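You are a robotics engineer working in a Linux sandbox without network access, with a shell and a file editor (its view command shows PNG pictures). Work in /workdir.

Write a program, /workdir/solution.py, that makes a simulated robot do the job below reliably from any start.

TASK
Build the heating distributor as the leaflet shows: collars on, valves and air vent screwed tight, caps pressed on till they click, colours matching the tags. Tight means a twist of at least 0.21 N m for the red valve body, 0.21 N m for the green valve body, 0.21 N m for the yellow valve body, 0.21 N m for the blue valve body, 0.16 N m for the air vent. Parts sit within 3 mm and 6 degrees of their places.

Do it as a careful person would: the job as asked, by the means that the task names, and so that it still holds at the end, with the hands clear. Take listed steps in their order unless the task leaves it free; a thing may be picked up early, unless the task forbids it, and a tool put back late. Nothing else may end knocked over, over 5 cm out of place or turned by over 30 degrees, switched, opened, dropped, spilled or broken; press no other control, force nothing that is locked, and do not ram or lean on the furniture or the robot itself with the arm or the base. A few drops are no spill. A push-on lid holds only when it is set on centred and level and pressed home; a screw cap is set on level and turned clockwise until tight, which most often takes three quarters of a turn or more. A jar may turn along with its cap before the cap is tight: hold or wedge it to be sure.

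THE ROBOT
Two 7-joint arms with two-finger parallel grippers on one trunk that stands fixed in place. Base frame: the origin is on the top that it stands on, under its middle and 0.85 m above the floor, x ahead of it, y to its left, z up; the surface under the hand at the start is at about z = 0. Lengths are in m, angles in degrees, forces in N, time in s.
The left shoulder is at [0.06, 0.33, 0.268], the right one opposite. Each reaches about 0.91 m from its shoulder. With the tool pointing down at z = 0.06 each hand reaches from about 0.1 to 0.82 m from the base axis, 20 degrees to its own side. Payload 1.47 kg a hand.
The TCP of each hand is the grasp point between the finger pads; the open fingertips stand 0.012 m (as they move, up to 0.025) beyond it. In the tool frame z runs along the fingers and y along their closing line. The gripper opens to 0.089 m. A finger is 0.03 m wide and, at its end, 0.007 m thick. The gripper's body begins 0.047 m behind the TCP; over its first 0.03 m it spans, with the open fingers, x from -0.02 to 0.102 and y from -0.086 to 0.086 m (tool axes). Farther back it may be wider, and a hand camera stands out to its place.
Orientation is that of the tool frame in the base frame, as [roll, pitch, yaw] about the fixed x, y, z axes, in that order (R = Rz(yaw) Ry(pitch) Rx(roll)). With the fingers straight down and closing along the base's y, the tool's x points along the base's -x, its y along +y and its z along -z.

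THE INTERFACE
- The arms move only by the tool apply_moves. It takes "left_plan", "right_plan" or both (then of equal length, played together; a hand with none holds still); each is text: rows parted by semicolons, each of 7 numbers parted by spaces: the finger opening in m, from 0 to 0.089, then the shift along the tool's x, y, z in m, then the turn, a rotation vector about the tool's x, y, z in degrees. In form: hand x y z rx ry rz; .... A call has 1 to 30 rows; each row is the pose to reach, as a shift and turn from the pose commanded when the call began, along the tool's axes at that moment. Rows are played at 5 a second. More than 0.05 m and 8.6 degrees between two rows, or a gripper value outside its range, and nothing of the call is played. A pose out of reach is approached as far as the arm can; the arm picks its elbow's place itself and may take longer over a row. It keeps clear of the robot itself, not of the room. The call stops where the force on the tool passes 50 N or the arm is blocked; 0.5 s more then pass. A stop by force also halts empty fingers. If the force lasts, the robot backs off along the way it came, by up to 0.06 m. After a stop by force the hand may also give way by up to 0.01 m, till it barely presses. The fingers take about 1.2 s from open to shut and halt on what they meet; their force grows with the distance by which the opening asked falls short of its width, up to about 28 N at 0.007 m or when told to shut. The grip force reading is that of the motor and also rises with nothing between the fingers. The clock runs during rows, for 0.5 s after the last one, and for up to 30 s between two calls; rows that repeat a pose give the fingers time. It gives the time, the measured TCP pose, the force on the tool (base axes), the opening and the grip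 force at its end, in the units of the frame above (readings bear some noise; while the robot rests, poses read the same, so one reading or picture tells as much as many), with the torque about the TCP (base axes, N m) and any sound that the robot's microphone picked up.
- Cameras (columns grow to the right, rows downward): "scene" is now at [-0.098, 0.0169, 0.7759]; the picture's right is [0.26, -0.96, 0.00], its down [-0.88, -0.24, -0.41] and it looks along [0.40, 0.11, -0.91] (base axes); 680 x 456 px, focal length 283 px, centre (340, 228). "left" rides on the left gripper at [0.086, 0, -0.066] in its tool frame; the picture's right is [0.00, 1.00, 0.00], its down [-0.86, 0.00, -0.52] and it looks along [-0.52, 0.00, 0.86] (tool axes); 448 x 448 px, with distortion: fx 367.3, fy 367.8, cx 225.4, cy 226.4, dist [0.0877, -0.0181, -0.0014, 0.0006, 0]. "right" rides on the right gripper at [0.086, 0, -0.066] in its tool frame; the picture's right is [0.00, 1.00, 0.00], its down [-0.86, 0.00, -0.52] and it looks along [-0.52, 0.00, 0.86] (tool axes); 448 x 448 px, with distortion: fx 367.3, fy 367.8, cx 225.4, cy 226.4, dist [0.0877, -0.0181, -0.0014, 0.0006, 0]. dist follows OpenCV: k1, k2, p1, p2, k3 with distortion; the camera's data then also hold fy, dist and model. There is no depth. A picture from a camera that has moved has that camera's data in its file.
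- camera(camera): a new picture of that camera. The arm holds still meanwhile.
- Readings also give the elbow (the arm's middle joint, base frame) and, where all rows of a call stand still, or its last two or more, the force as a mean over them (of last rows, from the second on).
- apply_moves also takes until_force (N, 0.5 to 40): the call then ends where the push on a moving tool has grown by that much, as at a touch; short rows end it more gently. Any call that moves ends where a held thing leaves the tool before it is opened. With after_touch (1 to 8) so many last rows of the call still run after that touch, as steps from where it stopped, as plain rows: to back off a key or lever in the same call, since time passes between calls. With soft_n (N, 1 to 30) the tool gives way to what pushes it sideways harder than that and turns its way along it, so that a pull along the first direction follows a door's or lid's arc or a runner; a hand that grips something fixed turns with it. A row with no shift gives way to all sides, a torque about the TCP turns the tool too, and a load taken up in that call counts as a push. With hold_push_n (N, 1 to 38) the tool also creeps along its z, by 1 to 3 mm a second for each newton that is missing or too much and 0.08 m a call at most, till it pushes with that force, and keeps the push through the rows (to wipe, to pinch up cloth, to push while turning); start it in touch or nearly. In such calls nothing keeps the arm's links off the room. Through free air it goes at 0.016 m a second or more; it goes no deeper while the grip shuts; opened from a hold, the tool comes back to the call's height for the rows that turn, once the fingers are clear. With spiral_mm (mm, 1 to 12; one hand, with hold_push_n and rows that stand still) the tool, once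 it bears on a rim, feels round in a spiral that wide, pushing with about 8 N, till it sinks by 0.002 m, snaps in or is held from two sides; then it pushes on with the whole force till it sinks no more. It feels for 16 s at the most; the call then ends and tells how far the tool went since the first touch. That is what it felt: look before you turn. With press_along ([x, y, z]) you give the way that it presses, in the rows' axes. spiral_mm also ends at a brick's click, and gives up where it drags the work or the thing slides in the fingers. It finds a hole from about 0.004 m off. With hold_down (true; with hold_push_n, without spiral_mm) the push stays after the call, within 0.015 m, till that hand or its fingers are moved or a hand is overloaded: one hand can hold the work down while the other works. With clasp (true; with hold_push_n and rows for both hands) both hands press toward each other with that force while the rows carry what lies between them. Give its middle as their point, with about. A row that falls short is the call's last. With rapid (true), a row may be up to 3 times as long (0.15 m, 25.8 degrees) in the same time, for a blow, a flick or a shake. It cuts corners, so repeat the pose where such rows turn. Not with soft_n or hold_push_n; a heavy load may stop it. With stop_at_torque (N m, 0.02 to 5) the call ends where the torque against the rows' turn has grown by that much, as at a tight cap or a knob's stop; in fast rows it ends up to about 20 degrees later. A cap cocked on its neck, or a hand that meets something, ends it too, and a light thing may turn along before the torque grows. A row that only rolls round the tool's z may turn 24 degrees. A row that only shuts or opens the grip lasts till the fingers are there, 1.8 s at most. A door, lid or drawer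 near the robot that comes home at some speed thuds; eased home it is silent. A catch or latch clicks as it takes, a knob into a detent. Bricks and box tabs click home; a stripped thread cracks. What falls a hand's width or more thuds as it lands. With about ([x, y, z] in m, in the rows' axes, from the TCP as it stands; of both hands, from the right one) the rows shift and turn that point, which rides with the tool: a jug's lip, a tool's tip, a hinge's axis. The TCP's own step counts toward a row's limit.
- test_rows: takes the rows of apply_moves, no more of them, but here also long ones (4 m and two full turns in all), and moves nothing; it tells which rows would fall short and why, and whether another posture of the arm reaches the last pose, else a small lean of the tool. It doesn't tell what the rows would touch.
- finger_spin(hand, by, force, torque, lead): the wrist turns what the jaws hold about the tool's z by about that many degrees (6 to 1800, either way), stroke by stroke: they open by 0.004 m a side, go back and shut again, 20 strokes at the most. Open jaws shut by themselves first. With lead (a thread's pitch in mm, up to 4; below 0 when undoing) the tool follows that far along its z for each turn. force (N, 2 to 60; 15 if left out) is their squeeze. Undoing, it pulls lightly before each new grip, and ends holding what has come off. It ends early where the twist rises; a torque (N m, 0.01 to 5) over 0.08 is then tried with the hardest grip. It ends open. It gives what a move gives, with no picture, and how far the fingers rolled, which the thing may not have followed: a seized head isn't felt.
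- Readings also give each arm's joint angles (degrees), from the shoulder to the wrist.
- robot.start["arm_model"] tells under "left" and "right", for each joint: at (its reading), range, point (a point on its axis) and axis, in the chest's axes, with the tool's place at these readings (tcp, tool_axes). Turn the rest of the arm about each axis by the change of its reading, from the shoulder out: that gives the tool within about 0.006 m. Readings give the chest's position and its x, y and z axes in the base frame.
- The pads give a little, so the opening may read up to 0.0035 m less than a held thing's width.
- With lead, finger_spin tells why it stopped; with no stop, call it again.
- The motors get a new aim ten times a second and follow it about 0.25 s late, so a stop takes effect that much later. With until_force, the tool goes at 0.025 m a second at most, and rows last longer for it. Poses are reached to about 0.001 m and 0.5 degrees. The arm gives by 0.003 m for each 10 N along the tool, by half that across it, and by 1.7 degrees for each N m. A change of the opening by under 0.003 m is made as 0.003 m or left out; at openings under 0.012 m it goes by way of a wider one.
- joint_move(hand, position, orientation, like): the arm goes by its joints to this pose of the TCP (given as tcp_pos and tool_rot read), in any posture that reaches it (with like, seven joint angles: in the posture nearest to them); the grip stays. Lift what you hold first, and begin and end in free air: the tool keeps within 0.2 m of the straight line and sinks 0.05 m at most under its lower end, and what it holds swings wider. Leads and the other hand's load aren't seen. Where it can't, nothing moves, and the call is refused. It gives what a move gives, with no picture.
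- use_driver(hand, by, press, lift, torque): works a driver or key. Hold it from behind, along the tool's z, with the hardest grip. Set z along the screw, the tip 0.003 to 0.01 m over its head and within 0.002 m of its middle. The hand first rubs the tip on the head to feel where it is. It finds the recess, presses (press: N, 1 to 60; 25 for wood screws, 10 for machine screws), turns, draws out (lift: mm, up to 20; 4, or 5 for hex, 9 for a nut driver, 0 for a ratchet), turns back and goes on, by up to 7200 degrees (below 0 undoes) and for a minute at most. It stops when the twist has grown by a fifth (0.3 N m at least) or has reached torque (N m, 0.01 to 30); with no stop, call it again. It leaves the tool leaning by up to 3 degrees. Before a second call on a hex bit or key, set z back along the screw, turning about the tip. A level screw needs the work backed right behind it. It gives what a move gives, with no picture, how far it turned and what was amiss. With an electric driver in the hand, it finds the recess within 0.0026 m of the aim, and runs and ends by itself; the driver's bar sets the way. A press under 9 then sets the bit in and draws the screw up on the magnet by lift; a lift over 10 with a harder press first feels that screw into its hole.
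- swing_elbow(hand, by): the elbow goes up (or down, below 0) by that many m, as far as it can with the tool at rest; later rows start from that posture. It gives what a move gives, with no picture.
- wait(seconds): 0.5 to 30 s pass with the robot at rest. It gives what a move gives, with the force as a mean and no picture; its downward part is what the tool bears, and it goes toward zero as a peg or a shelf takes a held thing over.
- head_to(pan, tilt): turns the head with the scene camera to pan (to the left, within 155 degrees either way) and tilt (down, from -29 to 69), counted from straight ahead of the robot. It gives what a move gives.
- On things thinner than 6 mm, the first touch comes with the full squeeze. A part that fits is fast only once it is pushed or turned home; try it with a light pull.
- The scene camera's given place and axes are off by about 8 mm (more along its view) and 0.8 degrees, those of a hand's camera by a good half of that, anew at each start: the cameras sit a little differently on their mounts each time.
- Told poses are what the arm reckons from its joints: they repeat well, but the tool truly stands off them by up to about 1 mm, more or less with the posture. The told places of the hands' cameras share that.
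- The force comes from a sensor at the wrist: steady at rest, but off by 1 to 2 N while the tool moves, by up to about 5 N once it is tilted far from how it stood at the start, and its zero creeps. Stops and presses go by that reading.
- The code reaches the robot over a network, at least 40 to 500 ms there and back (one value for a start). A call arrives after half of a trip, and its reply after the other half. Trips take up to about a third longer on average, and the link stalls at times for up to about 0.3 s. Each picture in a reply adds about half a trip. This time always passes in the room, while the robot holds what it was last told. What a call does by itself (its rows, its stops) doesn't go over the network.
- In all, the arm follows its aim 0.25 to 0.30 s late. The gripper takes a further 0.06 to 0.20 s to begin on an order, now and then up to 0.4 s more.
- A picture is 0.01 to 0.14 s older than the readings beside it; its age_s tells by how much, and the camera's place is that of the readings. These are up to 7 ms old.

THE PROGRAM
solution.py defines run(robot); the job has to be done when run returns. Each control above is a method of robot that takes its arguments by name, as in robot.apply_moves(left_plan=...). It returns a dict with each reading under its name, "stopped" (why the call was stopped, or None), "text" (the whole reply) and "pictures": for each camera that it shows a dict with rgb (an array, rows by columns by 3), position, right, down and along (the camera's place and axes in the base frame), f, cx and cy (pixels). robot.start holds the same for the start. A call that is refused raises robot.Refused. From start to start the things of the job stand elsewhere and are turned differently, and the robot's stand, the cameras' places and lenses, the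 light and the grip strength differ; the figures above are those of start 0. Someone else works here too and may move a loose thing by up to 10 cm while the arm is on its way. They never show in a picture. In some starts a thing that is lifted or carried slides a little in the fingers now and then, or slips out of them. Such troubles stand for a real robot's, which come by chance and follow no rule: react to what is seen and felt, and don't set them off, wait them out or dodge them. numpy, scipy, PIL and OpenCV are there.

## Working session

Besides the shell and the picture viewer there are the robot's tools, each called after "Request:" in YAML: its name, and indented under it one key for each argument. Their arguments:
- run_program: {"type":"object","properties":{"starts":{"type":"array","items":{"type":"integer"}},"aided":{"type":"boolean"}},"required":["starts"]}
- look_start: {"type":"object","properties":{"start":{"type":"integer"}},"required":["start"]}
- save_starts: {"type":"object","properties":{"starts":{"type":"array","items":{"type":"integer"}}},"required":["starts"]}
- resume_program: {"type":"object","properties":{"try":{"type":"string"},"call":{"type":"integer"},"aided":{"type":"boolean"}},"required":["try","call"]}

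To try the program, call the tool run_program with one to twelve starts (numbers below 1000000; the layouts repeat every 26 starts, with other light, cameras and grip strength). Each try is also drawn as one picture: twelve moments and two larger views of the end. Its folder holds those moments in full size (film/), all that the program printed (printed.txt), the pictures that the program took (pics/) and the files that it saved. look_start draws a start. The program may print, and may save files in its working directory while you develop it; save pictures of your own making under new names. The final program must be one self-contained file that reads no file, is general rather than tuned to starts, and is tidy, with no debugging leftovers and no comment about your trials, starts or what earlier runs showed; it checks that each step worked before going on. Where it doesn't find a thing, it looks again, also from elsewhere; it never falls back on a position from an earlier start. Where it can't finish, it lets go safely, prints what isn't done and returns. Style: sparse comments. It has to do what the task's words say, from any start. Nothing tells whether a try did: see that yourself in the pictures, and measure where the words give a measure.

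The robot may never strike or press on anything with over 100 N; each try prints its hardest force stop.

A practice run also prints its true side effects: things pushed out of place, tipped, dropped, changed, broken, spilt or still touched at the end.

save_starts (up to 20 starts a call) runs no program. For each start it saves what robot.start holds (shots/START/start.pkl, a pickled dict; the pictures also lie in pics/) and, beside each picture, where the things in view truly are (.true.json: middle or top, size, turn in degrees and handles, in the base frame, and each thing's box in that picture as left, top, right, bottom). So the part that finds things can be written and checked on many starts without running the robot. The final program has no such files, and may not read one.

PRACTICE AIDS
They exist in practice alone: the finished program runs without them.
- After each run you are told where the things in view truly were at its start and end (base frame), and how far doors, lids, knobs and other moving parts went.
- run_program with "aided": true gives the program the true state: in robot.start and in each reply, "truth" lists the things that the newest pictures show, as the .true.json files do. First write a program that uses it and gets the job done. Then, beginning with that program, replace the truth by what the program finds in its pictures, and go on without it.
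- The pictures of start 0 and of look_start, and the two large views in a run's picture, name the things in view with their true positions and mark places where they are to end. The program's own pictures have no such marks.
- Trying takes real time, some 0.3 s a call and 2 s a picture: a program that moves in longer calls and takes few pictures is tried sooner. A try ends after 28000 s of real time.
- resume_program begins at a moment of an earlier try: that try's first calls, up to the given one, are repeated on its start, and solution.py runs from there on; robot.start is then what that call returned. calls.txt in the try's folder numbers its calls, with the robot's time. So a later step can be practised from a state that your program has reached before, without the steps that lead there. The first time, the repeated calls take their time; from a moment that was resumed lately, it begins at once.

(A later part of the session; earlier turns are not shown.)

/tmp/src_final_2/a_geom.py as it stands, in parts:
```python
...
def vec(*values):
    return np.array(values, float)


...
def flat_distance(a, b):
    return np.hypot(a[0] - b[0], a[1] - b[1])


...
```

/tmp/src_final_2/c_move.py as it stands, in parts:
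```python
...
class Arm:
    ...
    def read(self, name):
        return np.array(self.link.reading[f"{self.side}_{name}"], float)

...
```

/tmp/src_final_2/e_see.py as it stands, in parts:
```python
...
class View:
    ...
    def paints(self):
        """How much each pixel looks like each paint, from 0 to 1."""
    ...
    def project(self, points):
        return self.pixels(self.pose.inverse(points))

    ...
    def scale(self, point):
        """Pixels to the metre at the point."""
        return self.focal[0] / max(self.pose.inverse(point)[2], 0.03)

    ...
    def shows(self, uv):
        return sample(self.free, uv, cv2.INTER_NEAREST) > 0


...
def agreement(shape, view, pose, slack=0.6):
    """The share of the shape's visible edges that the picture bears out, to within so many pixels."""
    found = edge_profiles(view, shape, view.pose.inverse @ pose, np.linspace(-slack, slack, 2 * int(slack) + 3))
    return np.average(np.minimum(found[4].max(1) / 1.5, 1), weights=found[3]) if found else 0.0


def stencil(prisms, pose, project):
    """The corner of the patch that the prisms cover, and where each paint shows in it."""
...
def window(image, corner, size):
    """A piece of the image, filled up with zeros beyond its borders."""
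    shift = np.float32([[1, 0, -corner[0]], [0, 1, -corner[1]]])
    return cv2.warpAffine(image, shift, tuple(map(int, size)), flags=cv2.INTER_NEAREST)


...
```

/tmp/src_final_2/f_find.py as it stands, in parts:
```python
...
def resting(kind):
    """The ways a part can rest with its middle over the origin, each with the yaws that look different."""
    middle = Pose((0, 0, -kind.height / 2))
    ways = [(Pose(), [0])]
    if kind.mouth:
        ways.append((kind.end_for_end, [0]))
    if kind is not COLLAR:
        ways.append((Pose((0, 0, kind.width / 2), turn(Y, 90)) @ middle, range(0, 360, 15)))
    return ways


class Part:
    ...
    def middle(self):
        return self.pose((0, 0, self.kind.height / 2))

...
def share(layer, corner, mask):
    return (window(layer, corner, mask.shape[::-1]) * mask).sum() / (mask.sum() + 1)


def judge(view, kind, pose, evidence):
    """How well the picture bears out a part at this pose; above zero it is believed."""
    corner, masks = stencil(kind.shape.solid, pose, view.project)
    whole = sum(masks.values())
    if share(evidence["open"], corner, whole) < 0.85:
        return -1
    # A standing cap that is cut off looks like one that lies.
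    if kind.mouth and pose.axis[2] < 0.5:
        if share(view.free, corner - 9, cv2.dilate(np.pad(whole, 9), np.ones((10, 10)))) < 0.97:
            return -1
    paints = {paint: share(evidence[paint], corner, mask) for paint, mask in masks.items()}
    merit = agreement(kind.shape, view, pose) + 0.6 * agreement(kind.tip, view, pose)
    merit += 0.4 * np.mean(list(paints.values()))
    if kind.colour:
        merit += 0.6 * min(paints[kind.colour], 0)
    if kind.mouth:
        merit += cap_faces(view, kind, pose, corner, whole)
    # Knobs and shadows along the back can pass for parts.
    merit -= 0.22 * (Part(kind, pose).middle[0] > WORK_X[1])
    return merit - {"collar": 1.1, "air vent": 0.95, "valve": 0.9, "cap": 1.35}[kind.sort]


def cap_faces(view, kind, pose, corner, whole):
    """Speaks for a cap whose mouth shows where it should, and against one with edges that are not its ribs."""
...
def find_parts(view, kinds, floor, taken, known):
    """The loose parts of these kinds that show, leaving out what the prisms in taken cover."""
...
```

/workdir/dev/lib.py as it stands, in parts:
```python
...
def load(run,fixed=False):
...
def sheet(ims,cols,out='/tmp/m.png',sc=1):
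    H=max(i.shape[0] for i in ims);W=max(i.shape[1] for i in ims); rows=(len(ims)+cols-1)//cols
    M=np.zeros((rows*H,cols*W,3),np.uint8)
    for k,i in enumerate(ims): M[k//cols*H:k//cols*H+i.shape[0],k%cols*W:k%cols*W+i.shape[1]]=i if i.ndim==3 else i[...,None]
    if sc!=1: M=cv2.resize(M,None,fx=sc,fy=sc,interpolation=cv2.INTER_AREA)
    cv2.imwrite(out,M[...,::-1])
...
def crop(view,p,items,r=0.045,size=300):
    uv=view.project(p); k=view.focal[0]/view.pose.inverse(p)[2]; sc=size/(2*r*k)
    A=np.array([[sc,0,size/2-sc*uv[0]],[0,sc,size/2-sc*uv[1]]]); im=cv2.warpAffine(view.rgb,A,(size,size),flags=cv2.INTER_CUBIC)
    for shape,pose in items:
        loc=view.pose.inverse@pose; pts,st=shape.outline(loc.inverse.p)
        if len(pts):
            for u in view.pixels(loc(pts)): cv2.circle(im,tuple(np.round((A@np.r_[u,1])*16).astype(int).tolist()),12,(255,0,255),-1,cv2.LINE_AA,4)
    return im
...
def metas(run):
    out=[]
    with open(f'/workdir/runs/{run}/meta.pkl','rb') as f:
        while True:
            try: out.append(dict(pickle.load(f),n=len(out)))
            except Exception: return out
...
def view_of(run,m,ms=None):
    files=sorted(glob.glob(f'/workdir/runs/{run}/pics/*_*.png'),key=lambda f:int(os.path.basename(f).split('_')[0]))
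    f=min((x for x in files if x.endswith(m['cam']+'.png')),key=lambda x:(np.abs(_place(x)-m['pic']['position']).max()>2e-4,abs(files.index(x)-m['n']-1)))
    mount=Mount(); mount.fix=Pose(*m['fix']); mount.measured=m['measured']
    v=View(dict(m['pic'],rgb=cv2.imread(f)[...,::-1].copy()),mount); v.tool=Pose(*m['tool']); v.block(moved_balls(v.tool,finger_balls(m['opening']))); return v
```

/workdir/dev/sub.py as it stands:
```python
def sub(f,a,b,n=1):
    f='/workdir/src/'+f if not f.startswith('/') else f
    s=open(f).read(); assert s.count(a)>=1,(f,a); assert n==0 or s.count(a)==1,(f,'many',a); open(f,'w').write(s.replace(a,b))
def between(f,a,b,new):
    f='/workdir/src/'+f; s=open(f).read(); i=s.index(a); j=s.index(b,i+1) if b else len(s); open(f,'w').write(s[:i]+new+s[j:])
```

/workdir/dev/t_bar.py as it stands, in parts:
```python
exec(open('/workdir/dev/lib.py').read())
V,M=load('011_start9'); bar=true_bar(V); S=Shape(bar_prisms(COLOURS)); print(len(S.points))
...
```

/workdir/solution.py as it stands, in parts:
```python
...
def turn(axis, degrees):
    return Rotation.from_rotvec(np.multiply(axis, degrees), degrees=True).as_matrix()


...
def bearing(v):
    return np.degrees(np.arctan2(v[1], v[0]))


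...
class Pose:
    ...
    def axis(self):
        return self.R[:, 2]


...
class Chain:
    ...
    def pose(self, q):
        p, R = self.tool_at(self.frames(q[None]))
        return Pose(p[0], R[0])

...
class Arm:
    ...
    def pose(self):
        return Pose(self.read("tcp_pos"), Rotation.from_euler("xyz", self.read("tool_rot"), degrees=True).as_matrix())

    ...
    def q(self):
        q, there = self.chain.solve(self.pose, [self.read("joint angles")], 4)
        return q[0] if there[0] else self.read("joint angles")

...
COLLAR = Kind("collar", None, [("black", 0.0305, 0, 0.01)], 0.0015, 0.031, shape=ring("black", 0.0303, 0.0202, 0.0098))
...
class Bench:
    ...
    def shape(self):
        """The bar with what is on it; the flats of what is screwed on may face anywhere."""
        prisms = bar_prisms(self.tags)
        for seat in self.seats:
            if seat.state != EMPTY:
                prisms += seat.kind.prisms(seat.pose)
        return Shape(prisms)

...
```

```bash
cd /workdir && export OMP_NUM_THREADS=1 OPENBLAS_NUM_THREADS=1 && cat > /tmp/e1.py <<'E'
exec(open('/workdir/dev/lib.py').read())
ims=[]
for run,p,c0 in (('040_start413523',vec(0.354,-0.085,0.019),78),('040_start91904',vec(0.252,0.045,0.015),88)):
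    ms=metas(run); n=0
    for m in ms:
        if m['call']<c0 or m['cam']=='scene': continue
        v=view_of(run,m)
        if v.shows(v.project(p[None])).all() and n<8:
            im=crop(v,p,[],0.05,240); cv2.putText(im,f"{m['n']} c{m['call']}",(3,15),0,0.5,(255,255,0),1); ims.append(im); n+=1
sheet(ims,4)
E
python3 /tmp/e1.py; sed -n 1,200p src/a_geom.py | grep -n "def tool_axes" -A14; cat src/e_see.py | head -150
```

```text
79:def tool_axes(heading, tilt=0.0, lean=0.0):
80-    """Fingers down, the camera looking towards heading; a positive tilt raises the camera, a lean one finger."""
81-    return turn(Z, heading) @ turn(X, lean) @ turn(Y, tilt) @ DOWN
82-
83-
84-def heading_of(tool):
85-    return bearing(tool.R[:, 1]) - 90
86-
87-
88-# A box or, if round, a cylinder about its z.
89-Solid = namedtuple("Solid", "pose half round")
90-
91-
92-def box(low, high, frame=Pose()):
93-    low, high = vec(*low), vec(*high)
# ---------------------------------------------------------------- pictures


def nudge(x):
    """A pose from a shift and a rotation vector in degrees."""
    return Pose(x[:3], turn(x[3:6], 1))


def ramp(value, none, full):
    return np.clip((value - none) / (full - none), 0, 1)


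class Mount:
    """How a hand's camera truly sits, against its told place."""

    def __init__(self):
        self.fix, self.measured = Pose(), False


class View:
    def __init__(self, picture, mount):
        self.mount, self.rgb = mount, picture["rgb"]
        axes = np.array([picture[name] for name in ("right", "down", "along")]).T
        self.told = Pose(picture["position"], Rotation.from_matrix(axes).as_matrix())
        self.focal, self.centre = vec(picture["f"], picture.get("fy", picture["f"])), vec(picture["cx"], picture["cy"])
        self.dist = np.array(picture.get("dist", np.zeros(5)), float)
        self.free = np.zeros(self.rgb.shape[:2], np.uint8)
        self.free[3:-3, 3:-3] = 1

    @property
    def pose(self):
        return self.told @ self.mount.fix

    @cached_property
    def edges(self):
        """Edge strength against that round about, as a vector at twice the angle of the edge's normal."""
        image = cv2.GaussianBlur(self.rgb.astype(np.float32), (0, 0), 0.7)
        image = image @ np.float32([[0.33, 1.2, 0.5], [0.34, -1.2, 0.5], [0.33, 0, -1]])
        gx, gy = (cv2.Sobel(image, -1, *order, scale=0.125) for order in ((1, 0), (0, 1)))
        xx, xy, yy = (cv2.GaussianBlur((a * b).sum(2), (0, 0), 0.6) for a, b in ((gx, gx), (gx, gy), (gy, gy)))
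        level = cv2.GaussianBlur(xx + yy, (0, 0), 4) + 2 * np.median(xx + yy) + 0.5
        return np.float32(np.dstack([xx - yy, 2 * xy]) / level[..., None])

    @cached_property
    def paints(self):
        """How much each pixel looks like each paint, from 0 to 1."""
        image = cv2.GaussianBlur(self.rgb, (0, 0), 0.9)
        size = int(self.scale(self.on_plane(self.centre, 0)) * 0.08 / 8) * 2 + 1
        ground = cv2.resize(cv2.medianBlur(image[::4, ::4].copy(), int(np.clip(size, 9, 61))), image.shape[1::-1])
        (hue, strength, light), (ground_hue, ground_strength, ground_light) = (
            cv2.split(cv2.cvtColor((np.float32(i) + 3) / 258, cv2.COLOR_RGB2HSV)) for i in (image, ground))
        shade = np.log(light / ground_light)

        def coloured(middle, width, weakest):
            return ramp(np.abs(wrap(hue - middle)), width + 8, width) * ramp(strength, weakest, weakest + 0.12)

        gold = coloured(46, 11, 0.22)
        blue = np.maximum(coloured(222, 10, 0.3), coloured(226, 8, ground_strength + 0.05))
        glare = ramp(light, 0.88, 0.97) * ramp(np.abs(hue - 52), 30, 20) * ramp(strength, 0.04, 0.14)
        paler = ground_strength - strength * np.cos(np.radians(hue - ground_hue))
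        differs = np.maximum(ramp(np.abs(shade), 0.08, 0.25), ramp(paler, 0.04, 0.11))
        return dict(red=coloured(-4, 11, 0.17), green=coloured(145, 22, 0.14), blue=blue, yellow=gold,
                    brass=np.maximum(gold, glare), black=ramp(shade, -0.15, -0.45) * ramp(strength, 0.42, 0.3),
                    steel=differs * ramp(strength, 0.32, 0.22))

    def pixels(self, local):
        """Where points given in the camera's frame show."""
        xy = (local[..., :2] / np.maximum(local[..., 2:], 0.01)).clip(-1.2, 1.2)
        x, y, (k1, k2, p1, p2, k3) = xy[..., 0], xy[..., 1], self.dist
        r = x * x + y * y
        g = 1 + r * (k1 + r * (k2 + r * k3))
        bent = np.stack([x * g + 2 * p1 * x * y + p2 * (r + 2 * x * x),
                         y * g + 2 * p2 * x * y + p1 * (r + 2 * y * y)], -1)
        return bent * self.focal + self.centre

    def project(self, points):
        return self.pixels(self.pose.inverse(points))

    def on_plane(self, uv, z):
        xy = cv2.undistortPoints(((uv - self.centre) / self.focal).reshape(1, 1, 2), np.eye(3), self.dist)
        pose = self.pose
        ray = pose.R @ np.r_[xy.ravel(), 1]
        return pose.p + ray * (z - pose.p[2]) / min(ray[2], -0.05)

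    def scale(self, point):
        """Pixels to the metre at the point."""
        return self.focal[0] / max(self.pose.inverse(point)[2], 0.03)

    def block(self, balls):
        """Marks what lies behind these balls as unseen."""
        local = self.pose.inverse(balls[:, :3])
        for uv, depth, radius in zip(self.pixels(local), local[:, 2], balls[:, 3]):
            if depth > 0.03 and np.abs(uv - self.centre).max() < 400:
                cv2.circle(self.free, tuple(map(int, uv)), int(1.15 * self.focal[0] * radius / depth + 5), 0, -1)

    def shows(self, uv):
        return sample(self.free, uv, cv2.INTER_NEAREST) > 0


def sample(image, uv, method=cv2.INTER_LINEAR):
    grid = np.float32(uv if uv.ndim == 3 else uv[:, None])
    values = cv2.remap(image, grid, None, method)
    return values if uv.ndim == 3 else values[:, 0]


def edge_profiles(view, shape, local, offsets):
    """The shape's visible edge points and, across each, how much the picture looks like such an edge."""
    points, steps = shape.outline(local.inverse.p)
    uv = view.pixels(local(points))
    tangent = view.pixels(local(points + steps)) - uv
    length = np.linalg.norm(tangent, axis=1)
    keep = view.shows(uv) & (length > 0.3) if len(uv) else []
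    if np.sum(keep) < 5:
        return None
    points, uv, normal = points[keep], uv[keep], unit(tangent[keep])[:, ::-1] * (1, -1)
    across = uv[:, None] + offsets[:, None] * normal[:, None]
    double = np.c_[normal[:, 0] ** 2 - normal[:, 1] ** 2, 2 * normal[:, 0] * normal[:, 1]]
    response = np.einsum("nkj,nj->nk", sample(view.edges, across), double).clip(0) * view.shows(across)
    return points, uv, normal, np.minimum(length[keep], 6) / 6, response


def fit(shape, views, place, spread, blurs, start=None):
    """Lays the shape's edges on those of the views; place(x) is its pose in each camera's frame."""
    spread = np.array(spread, float)
    x = np.zeros(len(spread)) if start is None else np.array(start, float)
    for blur in blurs:
        offsets = np.linspace(-1, 1, 29) * (3 * blur + 1)
        poses, probes = place(x), [place(x + 0.01 * d) for d in np.diag(spread)]
        slopes, weights, responses = [], [], []
        for i, view in enumerate(views):
            found = edge_profiles(view, shape, poses[i], offsets)
            if found:
                points, uv, normal, weight, response = found
                slopes.append(np.stack([((view.pixels(p[i](points)) - uv) * normal).sum(1) * 100 for p in probes], 1))
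                weights.append(weight)
                responses.append(response ** 2)
        if not slopes:
            break
        J, weight, response = map(np.concatenate, (slopes, weights, responses))
        step = np.zeros(len(x))
        for _ in range(6):
            window = np.exp(-0.5 * ((offsets - (J @ step)[:, None]) / blur) ** 2) + 1e-9
            mass = (window * response).sum(1) + 1e-9
            trust = weight * mass / (mass + 0.7 * window.sum(1)) / (blur ** 2 + 1) * 0.3
            aim = (window * response) @ offsets / mass
            step = np.linalg.solve(J.T @ (J * trust[:, None]) + np.eye(len(x)), J.T @ (trust * aim) - x / spread)
        x = x + step * spread
    return x
```

View /tmp/m.png

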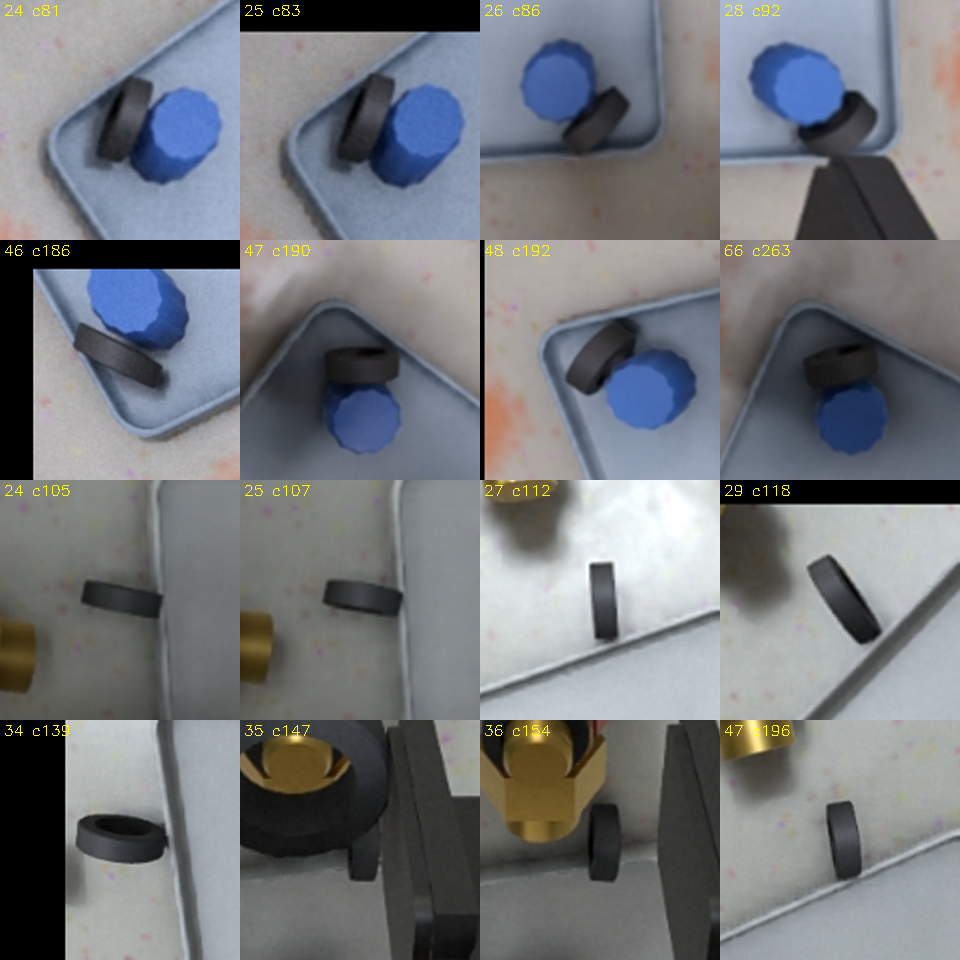

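```bash
cd /workdir && export OMP_NUM_THREADS=1 OPENBLAS_NUM_THREADS=1 && rm -rf /tmp/src_pre_edge && cp -r src /tmp/src_pre_edge && cp solution.py /tmp/final_2b.py && python3 - <<'E'
exec(open('/workdir/dev/sub.py').read())
sub('f_find.py','''    middle = Pose((0, 0, -kind.height / 2))
    ways = [(Pose(), [0])]
    if kind.mouth:
        ways.append((kind.end_for_end, [0]))
    if kind is not COLLAR:
        ways.append((Pose((0, 0, kind.width / 2), turn(Y, 90)) @ middle, range(0, 360, 15)))
    return ways
''','''    lying = Pose((0, 0, kind.width / 2), turn(Y, 90)) @ Pose((0, 0, -kind.height / 2))
    ways = [(Pose(), [0]), (lying, range(0, 180 if kind is COLLAR else 360, 15))]
    return ways + [(kind.end_for_end, [0])] * bool(kind.mouth)
''')
E
cat > /tmp/e2.py <<'E'
exec(open('/workdir/dev/lib.py').read())
ims=[]
for run,p,c0 in (('040_start413523',vec(0.354,-0.085,0.019),78),('040_start91904',vec(0.252,0.045,0.015),88)):
    ms=metas(run); n=0
    for m in ms:
        if m['call']<c0 or m['cam']=='scene': continue
        v=view_of(run,m)
        if v.shows(v.project(p[None])).all() and n<12:
            b=Bench(); b.bar=Pose(*m['bar']); b.trays=[Pose(*t) for t in m['trays']]
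            cov=[b.bar(pr.corners) for pr in b.shape.solid if pr.corners[:,2].max()>0.005]
            ps=find_parts(v,[COLLAR],b.floor,cov,[])
            print(run,m['n'],[(q.middle.round(3).tolist(),round(bearing(q.pose.axis)) if q.pose.axis[2]<.5 else 'flat',round(q.merit,2)) for q in ps])
            im=crop(v,p,[(COLLAR.shape,q.pose) for q in ps],0.05,240); cv2.putText(im,f"{m['n']} c{m['call']}",(3,15),0,0.5,(255,255,0),1); ims.append(im); n+=1
sheet(ims,6)
E
python3 /tmp/e2.py
```

```text
040_start413523 24 [([0.353, -0.085, 0.019], -140, np.float64(0.39)), ([0.006, 0.051, 0.015], 93, np.float64(0.25))]
040_start413523 25 [([0.351, -0.083, 0.019], -141, np.float64(0.31))]
040_start413523 26 [([0.353, -0.088, 0.019], 41, np.float64(0.27))]
040_start413523 28 [([0.221, -0.176, 0.019], 166, np.float64(0.39)), ([0.105, -0.378, 0.015], 133, np.float64(-0.01))]
040_start413523 46 [([0.353, -0.086, 0.019], -143, np.float64(0.35))]
040_start413523 47 [([0.353, -0.086, 0.019], 18, np.float64(0.09))]
040_start413523 48 [([0.364, -0.09, 0.019], 177, np.float64(0.34))]
040_start413523 66 [([0.363, -0.09, 0.019], 176, np.float64(0.48))]
040_start413523 67 [([0.352, -0.087, 0.019], 23, np.float64(0.42)), ([0.044, -0.393, 0.015], 114, np.float64(0.26))]
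040_start413523 73 [([0.354, -0.079, 0.019], 53, np.float64(0.04))]
040_start413523 74 [([0.352, -0.087, 0.019], 40, np.float64(0.36))]
040_start413523 75 [([0.222, -0.174, 0.019], 166, np.float64(0.36)), ([0.102, -0.381, 0.015], 129, np.float64(0.23))]
040_start91904 24 [([0.251, 0.045, 0.015], 164, np.float64(0.85))]
040_start91904 25 [([0.252, 0.046, 0.015], 165, np.float64(0.83))]
040_start91904 27 [([0.252, 0.052, 0.015], 164, np.float64(0.63)), ([0.224, 0.174, 0.009], 'flat', np.float64(0.57))]
040_start91904 29 [([0.25, 0.048, 0.015], 167, np.float64(0.82)), ([0.223, 0.175, 0.009], 'flat', np.float64(0.55)), ([0.356, 0.248, 0.019], -102, np.float64(0.48)), ([0.224, 0.304, 0.009], 'flat', np.float64(0.41))]
040_start91904 34 [([0.223, 0.174, 0.009], 'flat', np.float64(0.65)), ([0.251, 0.046, 0.015], -13, np.float64(0.56)), ([0.223, 0.304, 0.009], 'flat', np.float64(0.53))]
040_start91904 35 []
040_start91904 36 []
040_start91904 47 [([0.251, 0.046, 0.015], 164, np.float64(0.87))]
040_start91904 49 [([0.252, 0.046, 0.015], -19, np.float64(0.52))]
040_start91904 59 [([0.25, 0.045, 0.015], 165, np.float64(0.52))]
040_start91904 61 [([0.251, 0.045, 0.015], -15, np.float64(0.47))]
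040_start91904 71 [([0.252, 0.046, 0.015], 161, np.float64(0.5)), ([0.358, 0.144, 0.019], 112, np.float64(-0.08))]
```

View /tmp/m.png

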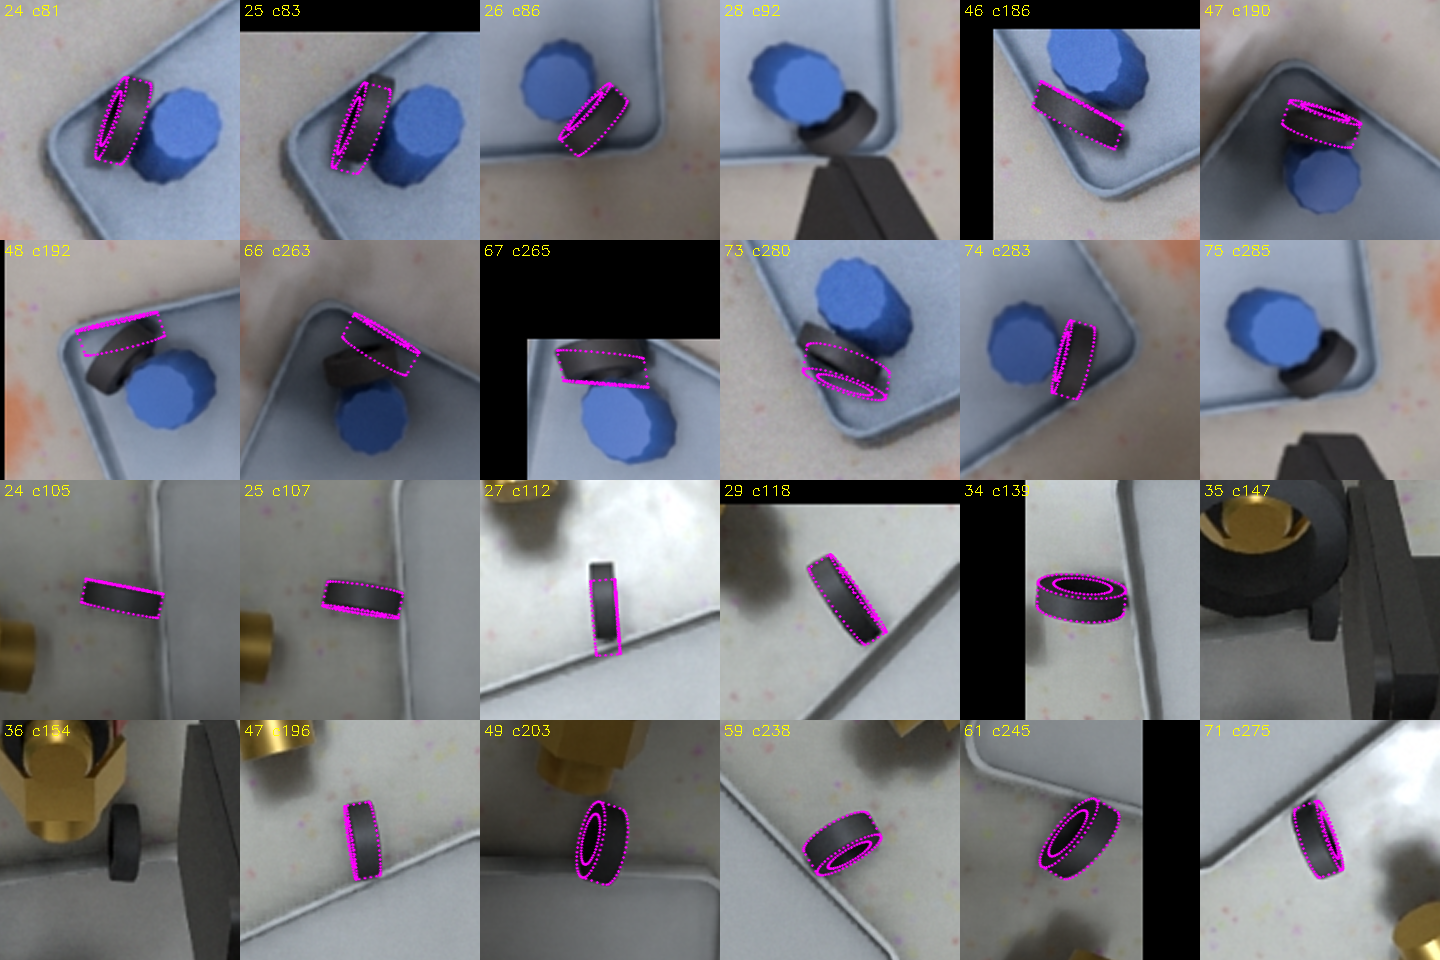

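```bash
cd /workdir && export OMP_NUM_THREADS=1 OPENBLAS_NUM_THREADS=1 && cat > /tmp/e3.py <<'E'
exec(open('/workdir/dev/lib.py').read())
TRUE={'040_start413523':(vec(0.3535,-0.0855,0.019),78,39),'040_start91904':(vec(0.2515,0.0455,0.015),88,164)}
rows=[]
runs=[os.path.basename(os.path.dirname(f)) for f in sorted(glob.glob('/workdir/runs/0[34]*/meta.pkl'))]
runs=list(TRUE)+[r for r in runs if r not in TRUE and r[:3] in ('039','040','038','037')]
print(runs)
t0=time.time()
for run in runs:
    ms=metas(run)
    for m in ms[:(200 if run in TRUE else 30)]:
        if m['cam']=='scene' or not m.get('trays') or m['bar'] is None: continue
        v=view_of(run,m)
        if v.tool.p[2]<0.16: continue
        b=Bench(); b.bar=Pose(*m['bar']); b.trays=[Pose(*t) for t in m['trays']]
        cov=[b.bar(pr.corners) for pr in b.shape.solid if pr.corners[:,2].max()>0.005]
        for q in find_parts(v,[COLLAR],b.floor,cov,[]):
            if abs(q.pose.axis[2])>0.5: continue
            good=run in TRUE and m['call']>TRUE[run][1] and flat_distance(q.middle,TRUE[run][0])<0.005
            near=run in TRUE and flat_distance(q.middle,TRUE[run][0])<0.02
            corner,masks=stencil(COLLAR.shape.solid,q.pose,v.project); whole=np.pad(sum(masks.values()),12); corner=corner-12
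            k=max(int(0.003*v.scale(q.middle)),2)
            band=cv2.dilate(whole,np.ones((4*k+1,)*2))-cv2.dilate(whole,np.ones((3,3)))
            grey=np.log(np.float32(v.rgb).mean(2)+8); core=cv2.erode(whole,np.ones((3,3)))
            gi=share(grey,corner,core); g=window(grey,corner,whole.shape[::-1])
            rows.append((run,m['n'],'T' if good else 'n' if near else 'F',q.merit,share(v.paints['black'],corner,whole),share(v.paints['black'],corner,band),agreement(COLLAR.shape,v,q.pose),np.median(g[band>0])-np.median(g[core>0]) if core.any() else 0, np.std(g[core>0]) if core.any() else 0,crop(v,q.middle,[(COLLAR.shape,q.pose)],0.04,140)))
    if time.time()-t0>480: break
pickle.dump(rows,open('/tmp/edge_rows.pkl','wb'))
for r in sorted(rows,key=lambda r:(r[2],-r[3])):
    if r[3]>0.05: print(r[0][4:],r[1],r[2],*[f'{x:.2f}' for x in r[3:9]])
E
python3 /tmp/e3.py
```

```text
['040_start413523', '040_start91904', '039_start352749', '039_start97952', '040_start694003', '040_start971990']
start91904 100 F 0.76 1.00 0.19 0.86 1.37 0.06
start413523 49 F 0.70 0.99 0.34 0.81 1.38 0.10
start91904 55 F 0.62 0.97 0.44 0.74 1.28 0.18
start413523 62 F 0.57 0.80 0.17 0.83 0.70 0.21
start413523 62 F 0.55 0.79 0.15 0.81 0.60 0.17
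start413523 85 F 0.50 0.75 0.19 0.80 0.45 0.16
start91904 108 F 0.49 0.86 0.28 0.70 0.44 0.22
start91904 29 F 0.48 0.74 0.16 0.78 0.55 0.19
start413523 62 F 0.47 0.70 0.13 0.81 0.92 0.37
start413523 86 F 0.47 0.91 0.14 0.88 1.20 0.24
start413523 61 F 0.45 0.68 0.03 0.81 0.73 0.29
start91904 103 F 0.45 0.82 0.30 0.70 0.25 0.14
start91904 89 F 0.45 0.75 0.19 0.75 0.45 0.17
start413523 70 F 0.44 0.75 0.17 0.74 0.52 0.17
start413523 58 F 0.44 0.76 0.11 0.75 0.42 0.15
start97952 27 F 0.43 0.74 0.17 0.73 0.71 0.26
start91904 44 F 0.43 0.72 0.18 0.75 0.51 0.22
start413523 27 F 0.41 0.77 0.29 0.70 0.32 0.16
start91904 58 F 0.41 0.78 0.28 0.68 0.23 0.13
start413523 90 F 0.41 0.86 0.36 0.62 0.38 0.08
start413523 86 F 0.40 1.00 0.32 0.73 1.32 0.07
start352749 11 F 0.40 0.78 0.13 0.75 0.40 0.17
start413523 49 F 0.39 0.95 0.28 0.76 1.28 0.20
start352749 11 F 0.39 0.96 0.21 0.67 0.52 0.17
start91904 101 F 0.39 0.72 0.09 0.72 0.54 0.16
start694003 7 F 0.39 0.91 0.27 0.69 0.70 0.22
start413523 28 F 0.39 0.67 0.13 0.75 0.35 0.08
start413523 50 F 0.38 0.67 0.07 0.75 0.66 0.19
start413523 75 F 0.36 0.66 0.15 0.73 0.34 0.08
start413523 96 F 0.36 0.61 0.03 0.78 0.70 0.30
start413523 32 F 0.35 0.64 0.04 0.75 0.62 0.22
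start91904 42 F 0.35 0.69 0.23 0.71 0.65 0.34
start91904 112 F 0.34 0.57 0.13 0.77 0.27 0.22
start91904 54 F 0.33 0.53 0.10 0.81 0.37 0.09
start413523 53 F 0.33 0.90 0.40 0.62 0.36 0.06
start413523 91 F 0.33 0.97 0.13 0.65 0.71 0.23
start413523 69 F 0.33 0.69 0.12 0.67 0.61 0.18
start413523 53 F 0.32 0.91 0.22 0.62 0.40 0.06
start91904 42 F 0.31 0.66 0.15 0.68 0.72 0.43
start413523 90 F 0.29 0.89 0.30 0.60 0.38 0.07
start91904 94 F 0.29 0.96 0.50 0.65 0.19 0.12
start91904 122 F 0.29 0.61 0.11 0.73 0.41 0.11
start413523 90 F 0.28 0.90 0.40 0.55 0.33 0.07
start413523 44 F 0.28 0.80 0.22 0.64 0.12 0.22
start413523 30 F 0.28 0.70 0.21 0.61 0.31 0.17
start413523 59 F 0.28 0.66 0.09 0.68 0.57 0.20
start413523 53 F 0.27 0.89 0.27 0.61 0.38 0.05
start413523 104 F 0.27 0.57 0.15 0.71 0.18 0.05
start413523 67 F 0.26 0.60 0.26 0.69 0.39 0.16
start413523 86 F 0.26 0.99 0.39 0.59 1.28 0.09
start91904 56 F 0.26 0.70 0.22 0.63 0.62 0.28
start91904 77 F 0.26 0.58 0.12 0.71 0.39 0.09
start694003 15 F 0.26 0.75 0.21 0.59 0.23 0.10
start413523 77 F 0.25 0.69 0.02 0.69 0.80 0.33
start97952 11 F 0.25 0.93 0.14 0.65 0.59 0.23
start413523 24 F 0.25 0.53 0.11 0.70 0.29 0.14
start91904 67 F 0.25 0.70 0.25 0.68 0.56 0.28
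start91904 114 F 0.24 0.53 0.13 0.72 0.40 0.24
start413523 29 F 0.23 0.73 0.02 0.66 0.87 0.34
start413523 75 F 0.23 0.56 0.19 0.68 0.21 0.09
start91904 67 F 0.23 0.55 0.13 0.69 0.57 0.39
start971990 10 F 0.22 0.74 0.10 0.66 0.45 0.23
start413523 53 F 0.21 0.91 0.28 0.57 0.37 0.05
start694003 28 F 0.20 0.54 0.21 0.68 0.43 0.21
start694003 28 F 0.20 0.83 0.09 0.56 0.05 0.16
start91904 28 F 0.19 0.77 0.20 0.63 0.49 0.11
start413523 80 F 0.17 0.50 0.06 0.67 0.34 0.22
start91904 31 F 0.17 0.58 0.35 0.63 0.25 0.05
start91904 31 F 0.16 0.40 0.25 0.74 0.23 0.14
start413523 101 F 0.14 0.81 0.24 0.56 0.37 0.10
start91904 86 F 0.13 0.87 0.24 0.54 0.34 0.08
start91904 87 F 0.12 0.72 0.13 0.57 0.40 0.13
start413523 35 F 0.12 0.58 0.46 0.62 0.08 0.16
start413523 30 F 0.12 0.55 0.14 0.55 0.49 0.26
start91904 30 F 0.12 0.85 0.23 0.56 0.29 0.06
start91904 78 F 0.11 0.42 0.10 0.68 0.24 0.31
start91904 63 F 0.11 0.56 0.21 0.61 0.20 0.13
start413523 93 F 0.11 0.91 0.45 0.49 0.27 0.34
start91904 69 F 0.11 0.43 0.11 0.66 0.25 0.32
start91904 99 F 0.11 0.90 0.32 0.52 0.32 0.29
start413523 40 F 0.11 0.39 0.12 0.73 0.48 0.23
start91904 76 F 0.08 0.80 0.19 0.58 0.33 0.14
start91904 85 F 0.07 0.73 0.24 0.49 0.28 0.16
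start91904 56 F 0.07 0.41 0.10 0.65 0.26 0.10
start91904 80 F 0.06 0.59 0.15 0.61 0.31 0.05
start91904 94 T 0.88 0.99 0.20 0.98 0.79 0.20
start91904 47 T 0.87 0.97 0.10 0.99 0.86 0.26
start91904 24 T 0.85 0.97 0.12 0.98 0.76 0.18
start91904 83 T 0.84 0.97 0.10 0.96 0.86 0.24
start91904 25 T 0.83 0.97 0.10 0.96 0.79 0.22
start91904 29 T 0.82 0.93 0.12 0.97 1.16 0.42
start91904 81 T 0.80 0.91 0.12 0.97 0.99 0.29
start91904 34 T 0.56 0.99 0.20 0.82 1.27 0.46
start91904 106 T 0.53 0.97 0.21 0.81 1.04 0.48
start91904 59 T 0.52 0.99 0.15 0.80 1.02 0.39
start91904 49 T 0.52 0.98 0.16 0.80 1.10 0.39
start91904 114 T 0.51 0.96 0.14 0.79 1.27 0.50
start91904 71 T 0.50 0.94 0.12 0.78 1.29 0.42
start91904 73 T 0.49 0.98 0.16 0.79 1.05 0.44
start413523 103 T 0.48 0.98 0.15 0.72 0.66 0.29
start91904 61 T 0.47 0.97 0.09 0.81 1.09 0.43
start91904 92 T 0.45 0.98 0.08 0.77 0.97 0.34
start413523 67 T 0.42 0.81 0.29 0.69 0.57 0.28
start413523 24 T 0.39 0.98 0.27 0.68 0.64 0.43
start413523 74 T 0.36 0.86 0.21 0.69 0.72 0.29
start413523 46 T 0.35 0.98 0.24 0.69 0.61 0.25
start91904 104 T 0.32 0.98 0.05 0.74 1.25 0.46
start413523 25 T 0.31 0.95 0.29 0.61 0.60 0.47
start413523 26 T 0.27 0.87 0.22 0.63 0.75 0.26
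start413523 47 T 0.09 0.96 0.50 0.46 0.42 0.32
start91904 27 n 0.63 0.90 0.20 0.82 0.82 0.35
start91904 116 n 0.52 0.88 0.20 0.77 1.13 0.44
start413523 66 n 0.48 0.89 0.45 0.67 0.50 0.37
start413523 48 n 0.34 0.66 0.46 0.71 0.43 0.44
start413523 84 n 0.08 0.93 0.40 0.43 0.54 0.30
```

```bash
cd /workdir && export OMP_NUM_THREADS=1 OPENBLAS_NUM_THREADS=1 && cat > /tmp/e4.py <<'E'
exec(open('/workdir/dev/lib.py').read())
rows=pickle.load(open('/tmp/edge_rows.pkl','rb'))
ims=[]
for r in sorted(rows,key=lambda r:-r[3]):
    if r[2]=='F' and r[4]>0.84 and r[3]>0.1:
        im=r[9].copy(); cv2.putText(im,f"{r[0][9:]} {r[1]} {r[3]:.2f}",(2,12),0,0.4,(255,255,0),1); ims.append(im)
sheet(ims,8)
E
python3 /tmp/e4.py
```

```text
(no output)
```

View /tmp/m.png

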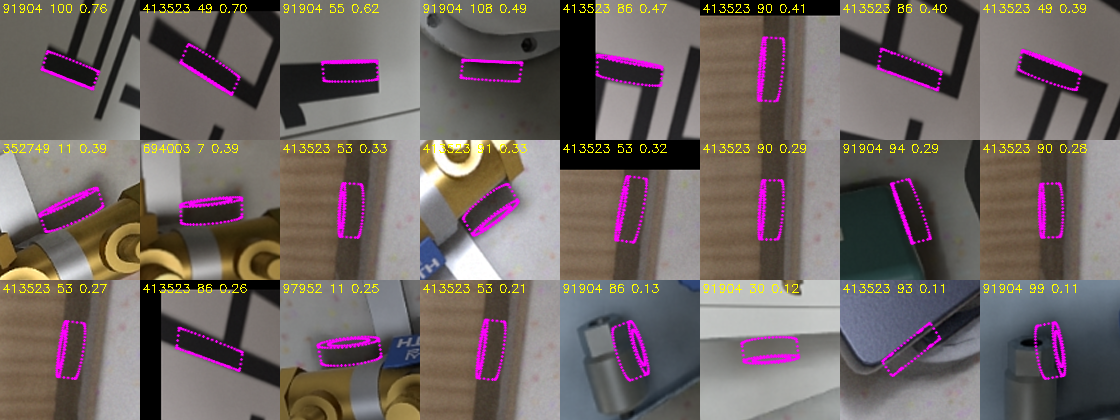

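```bash
cd /workdir && export OMP_NUM_THREADS=1 OPENBLAS_NUM_THREADS=1 && python3 - <<'E'
exec(open('/workdir/dev/sub.py').read())
sub('f_find.py','''        merit += cap_faces(view, kind, pose, corner, whole)
''','''        merit += cap_faces(view, kind, pose, corner, whole)
    # Rims and shadows look like a collar on its edge, but are paler or run on.
    if kind is COLLAR and abs(pose.axis[2]) < 0.5:
        steps = np.outer((-kind.width, kind.width), np.cross(pose.axis, Z))
        beyond = (stencil(kind.shape.solid, pose + step, view.project) for step in steps)
        merit += paints["black"] - 0.85 - max(share(view.paints["black"], at, mask["black"]) for at, mask in beyond)
''')
E
sed -i 's/            if abs(q.pose.axis\[2\])>0.5: continue/            if abs(q.pose.axis[2])>0.5 or clearance(q.balls(0)[None],[b.leaflet])[0]<=0: continue/; s/if r\[3\]>0.05: print/if r[3]>-1: print/' /tmp/e3.py; python3 /tmp/e3.py
```

```text
['040_start413523', '040_start91904', '039_start352749', '039_start97952', '040_start694003', '040_start971990']
start694003 7 F 0.08 0.91 0.27 0.69 0.70 0.22
start91904 108 F 0.05 0.86 0.28 0.70 0.44 0.22
start413523 91 F 0.02 0.97 0.13 0.65 0.71 0.23
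start413523 86 F 0.02 0.91 0.14 0.88 1.20 0.24
start91904 103 F 0.02 0.82 0.30 0.70 0.25 0.14
start352749 11 F -0.01 0.96 0.23 0.67 0.51 0.18
start97952 11 F -0.02 0.93 0.14 0.65 0.59 0.23
start413523 70 F -0.03 0.75 0.17 0.74 0.52 0.17
start91904 29 F -0.05 0.74 0.16 0.78 0.55 0.19
start413523 61 F -0.06 0.68 0.03 0.81 0.73 0.29
start91904 89 F -0.06 0.75 0.19 0.75 0.45 0.17
start694003 28 F -0.09 0.83 0.09 0.56 0.05 0.16
start413523 85 F -0.10 0.75 0.18 0.80 0.51 0.15
start91904 58 F -0.10 0.78 0.28 0.68 0.23 0.13
start91904 44 F -0.12 0.72 0.18 0.75 0.51 0.22
start91904 94 T 0.92 0.99 0.20 0.98 0.79 0.20
start91904 47 T 0.87 0.97 0.10 0.99 0.86 0.26
start91904 24 T 0.86 0.97 0.12 0.98 0.76 0.18
start91904 83 T 0.86 0.97 0.10 0.96 0.86 0.24
start91904 25 T 0.85 0.97 0.10 0.96 0.79 0.22
start91904 73 T 0.56 0.98 0.16 0.79 1.05 0.44
start91904 59 T 0.53 0.99 0.15 0.80 1.02 0.39
start91904 81 T 0.52 0.91 0.12 0.97 0.99 0.29
start91904 61 T 0.52 0.97 0.09 0.81 1.09 0.43
start91904 49 T 0.51 0.98 0.16 0.80 1.10 0.39
start91904 106 T 0.51 0.97 0.21 0.81 1.04 0.48
start91904 92 T 0.50 0.98 0.08 0.77 0.97 0.34
start91904 29 T 0.47 0.93 0.12 0.97 1.16 0.42
start91904 34 T 0.41 0.99 0.20 0.82 1.27 0.46
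start413523 103 T 0.37 0.98 0.15 0.72 0.66 0.29
start91904 104 T 0.26 0.98 0.05 0.74 1.25 0.46
start413523 24 T 0.23 0.98 0.27 0.68 0.64 0.43
start91904 71 T 0.23 0.94 0.12 0.78 1.29 0.42
start91904 114 T 0.15 0.96 0.14 0.78 1.27 0.50
start413523 46 T 0.15 0.97 0.24 0.66 0.62 0.27
start413523 25 T 0.11 0.95 0.29 0.61 0.60 0.47
start413523 74 T 0.07 0.86 0.21 0.69 0.72 0.29
start413523 48 T 0.04 0.92 0.25 0.70 0.74 0.31
start413523 67 T -0.01 0.81 0.29 0.69 0.57 0.28
start413523 26 T -0.02 0.87 0.22 0.63 0.75 0.26
start91904 27 n 0.38 0.90 0.20 0.82 0.82 0.35
start413523 66 n 0.10 0.89 0.45 0.67 0.50 0.37
start91904 116 n 0.08 0.88 0.20 0.77 1.13 0.44
```

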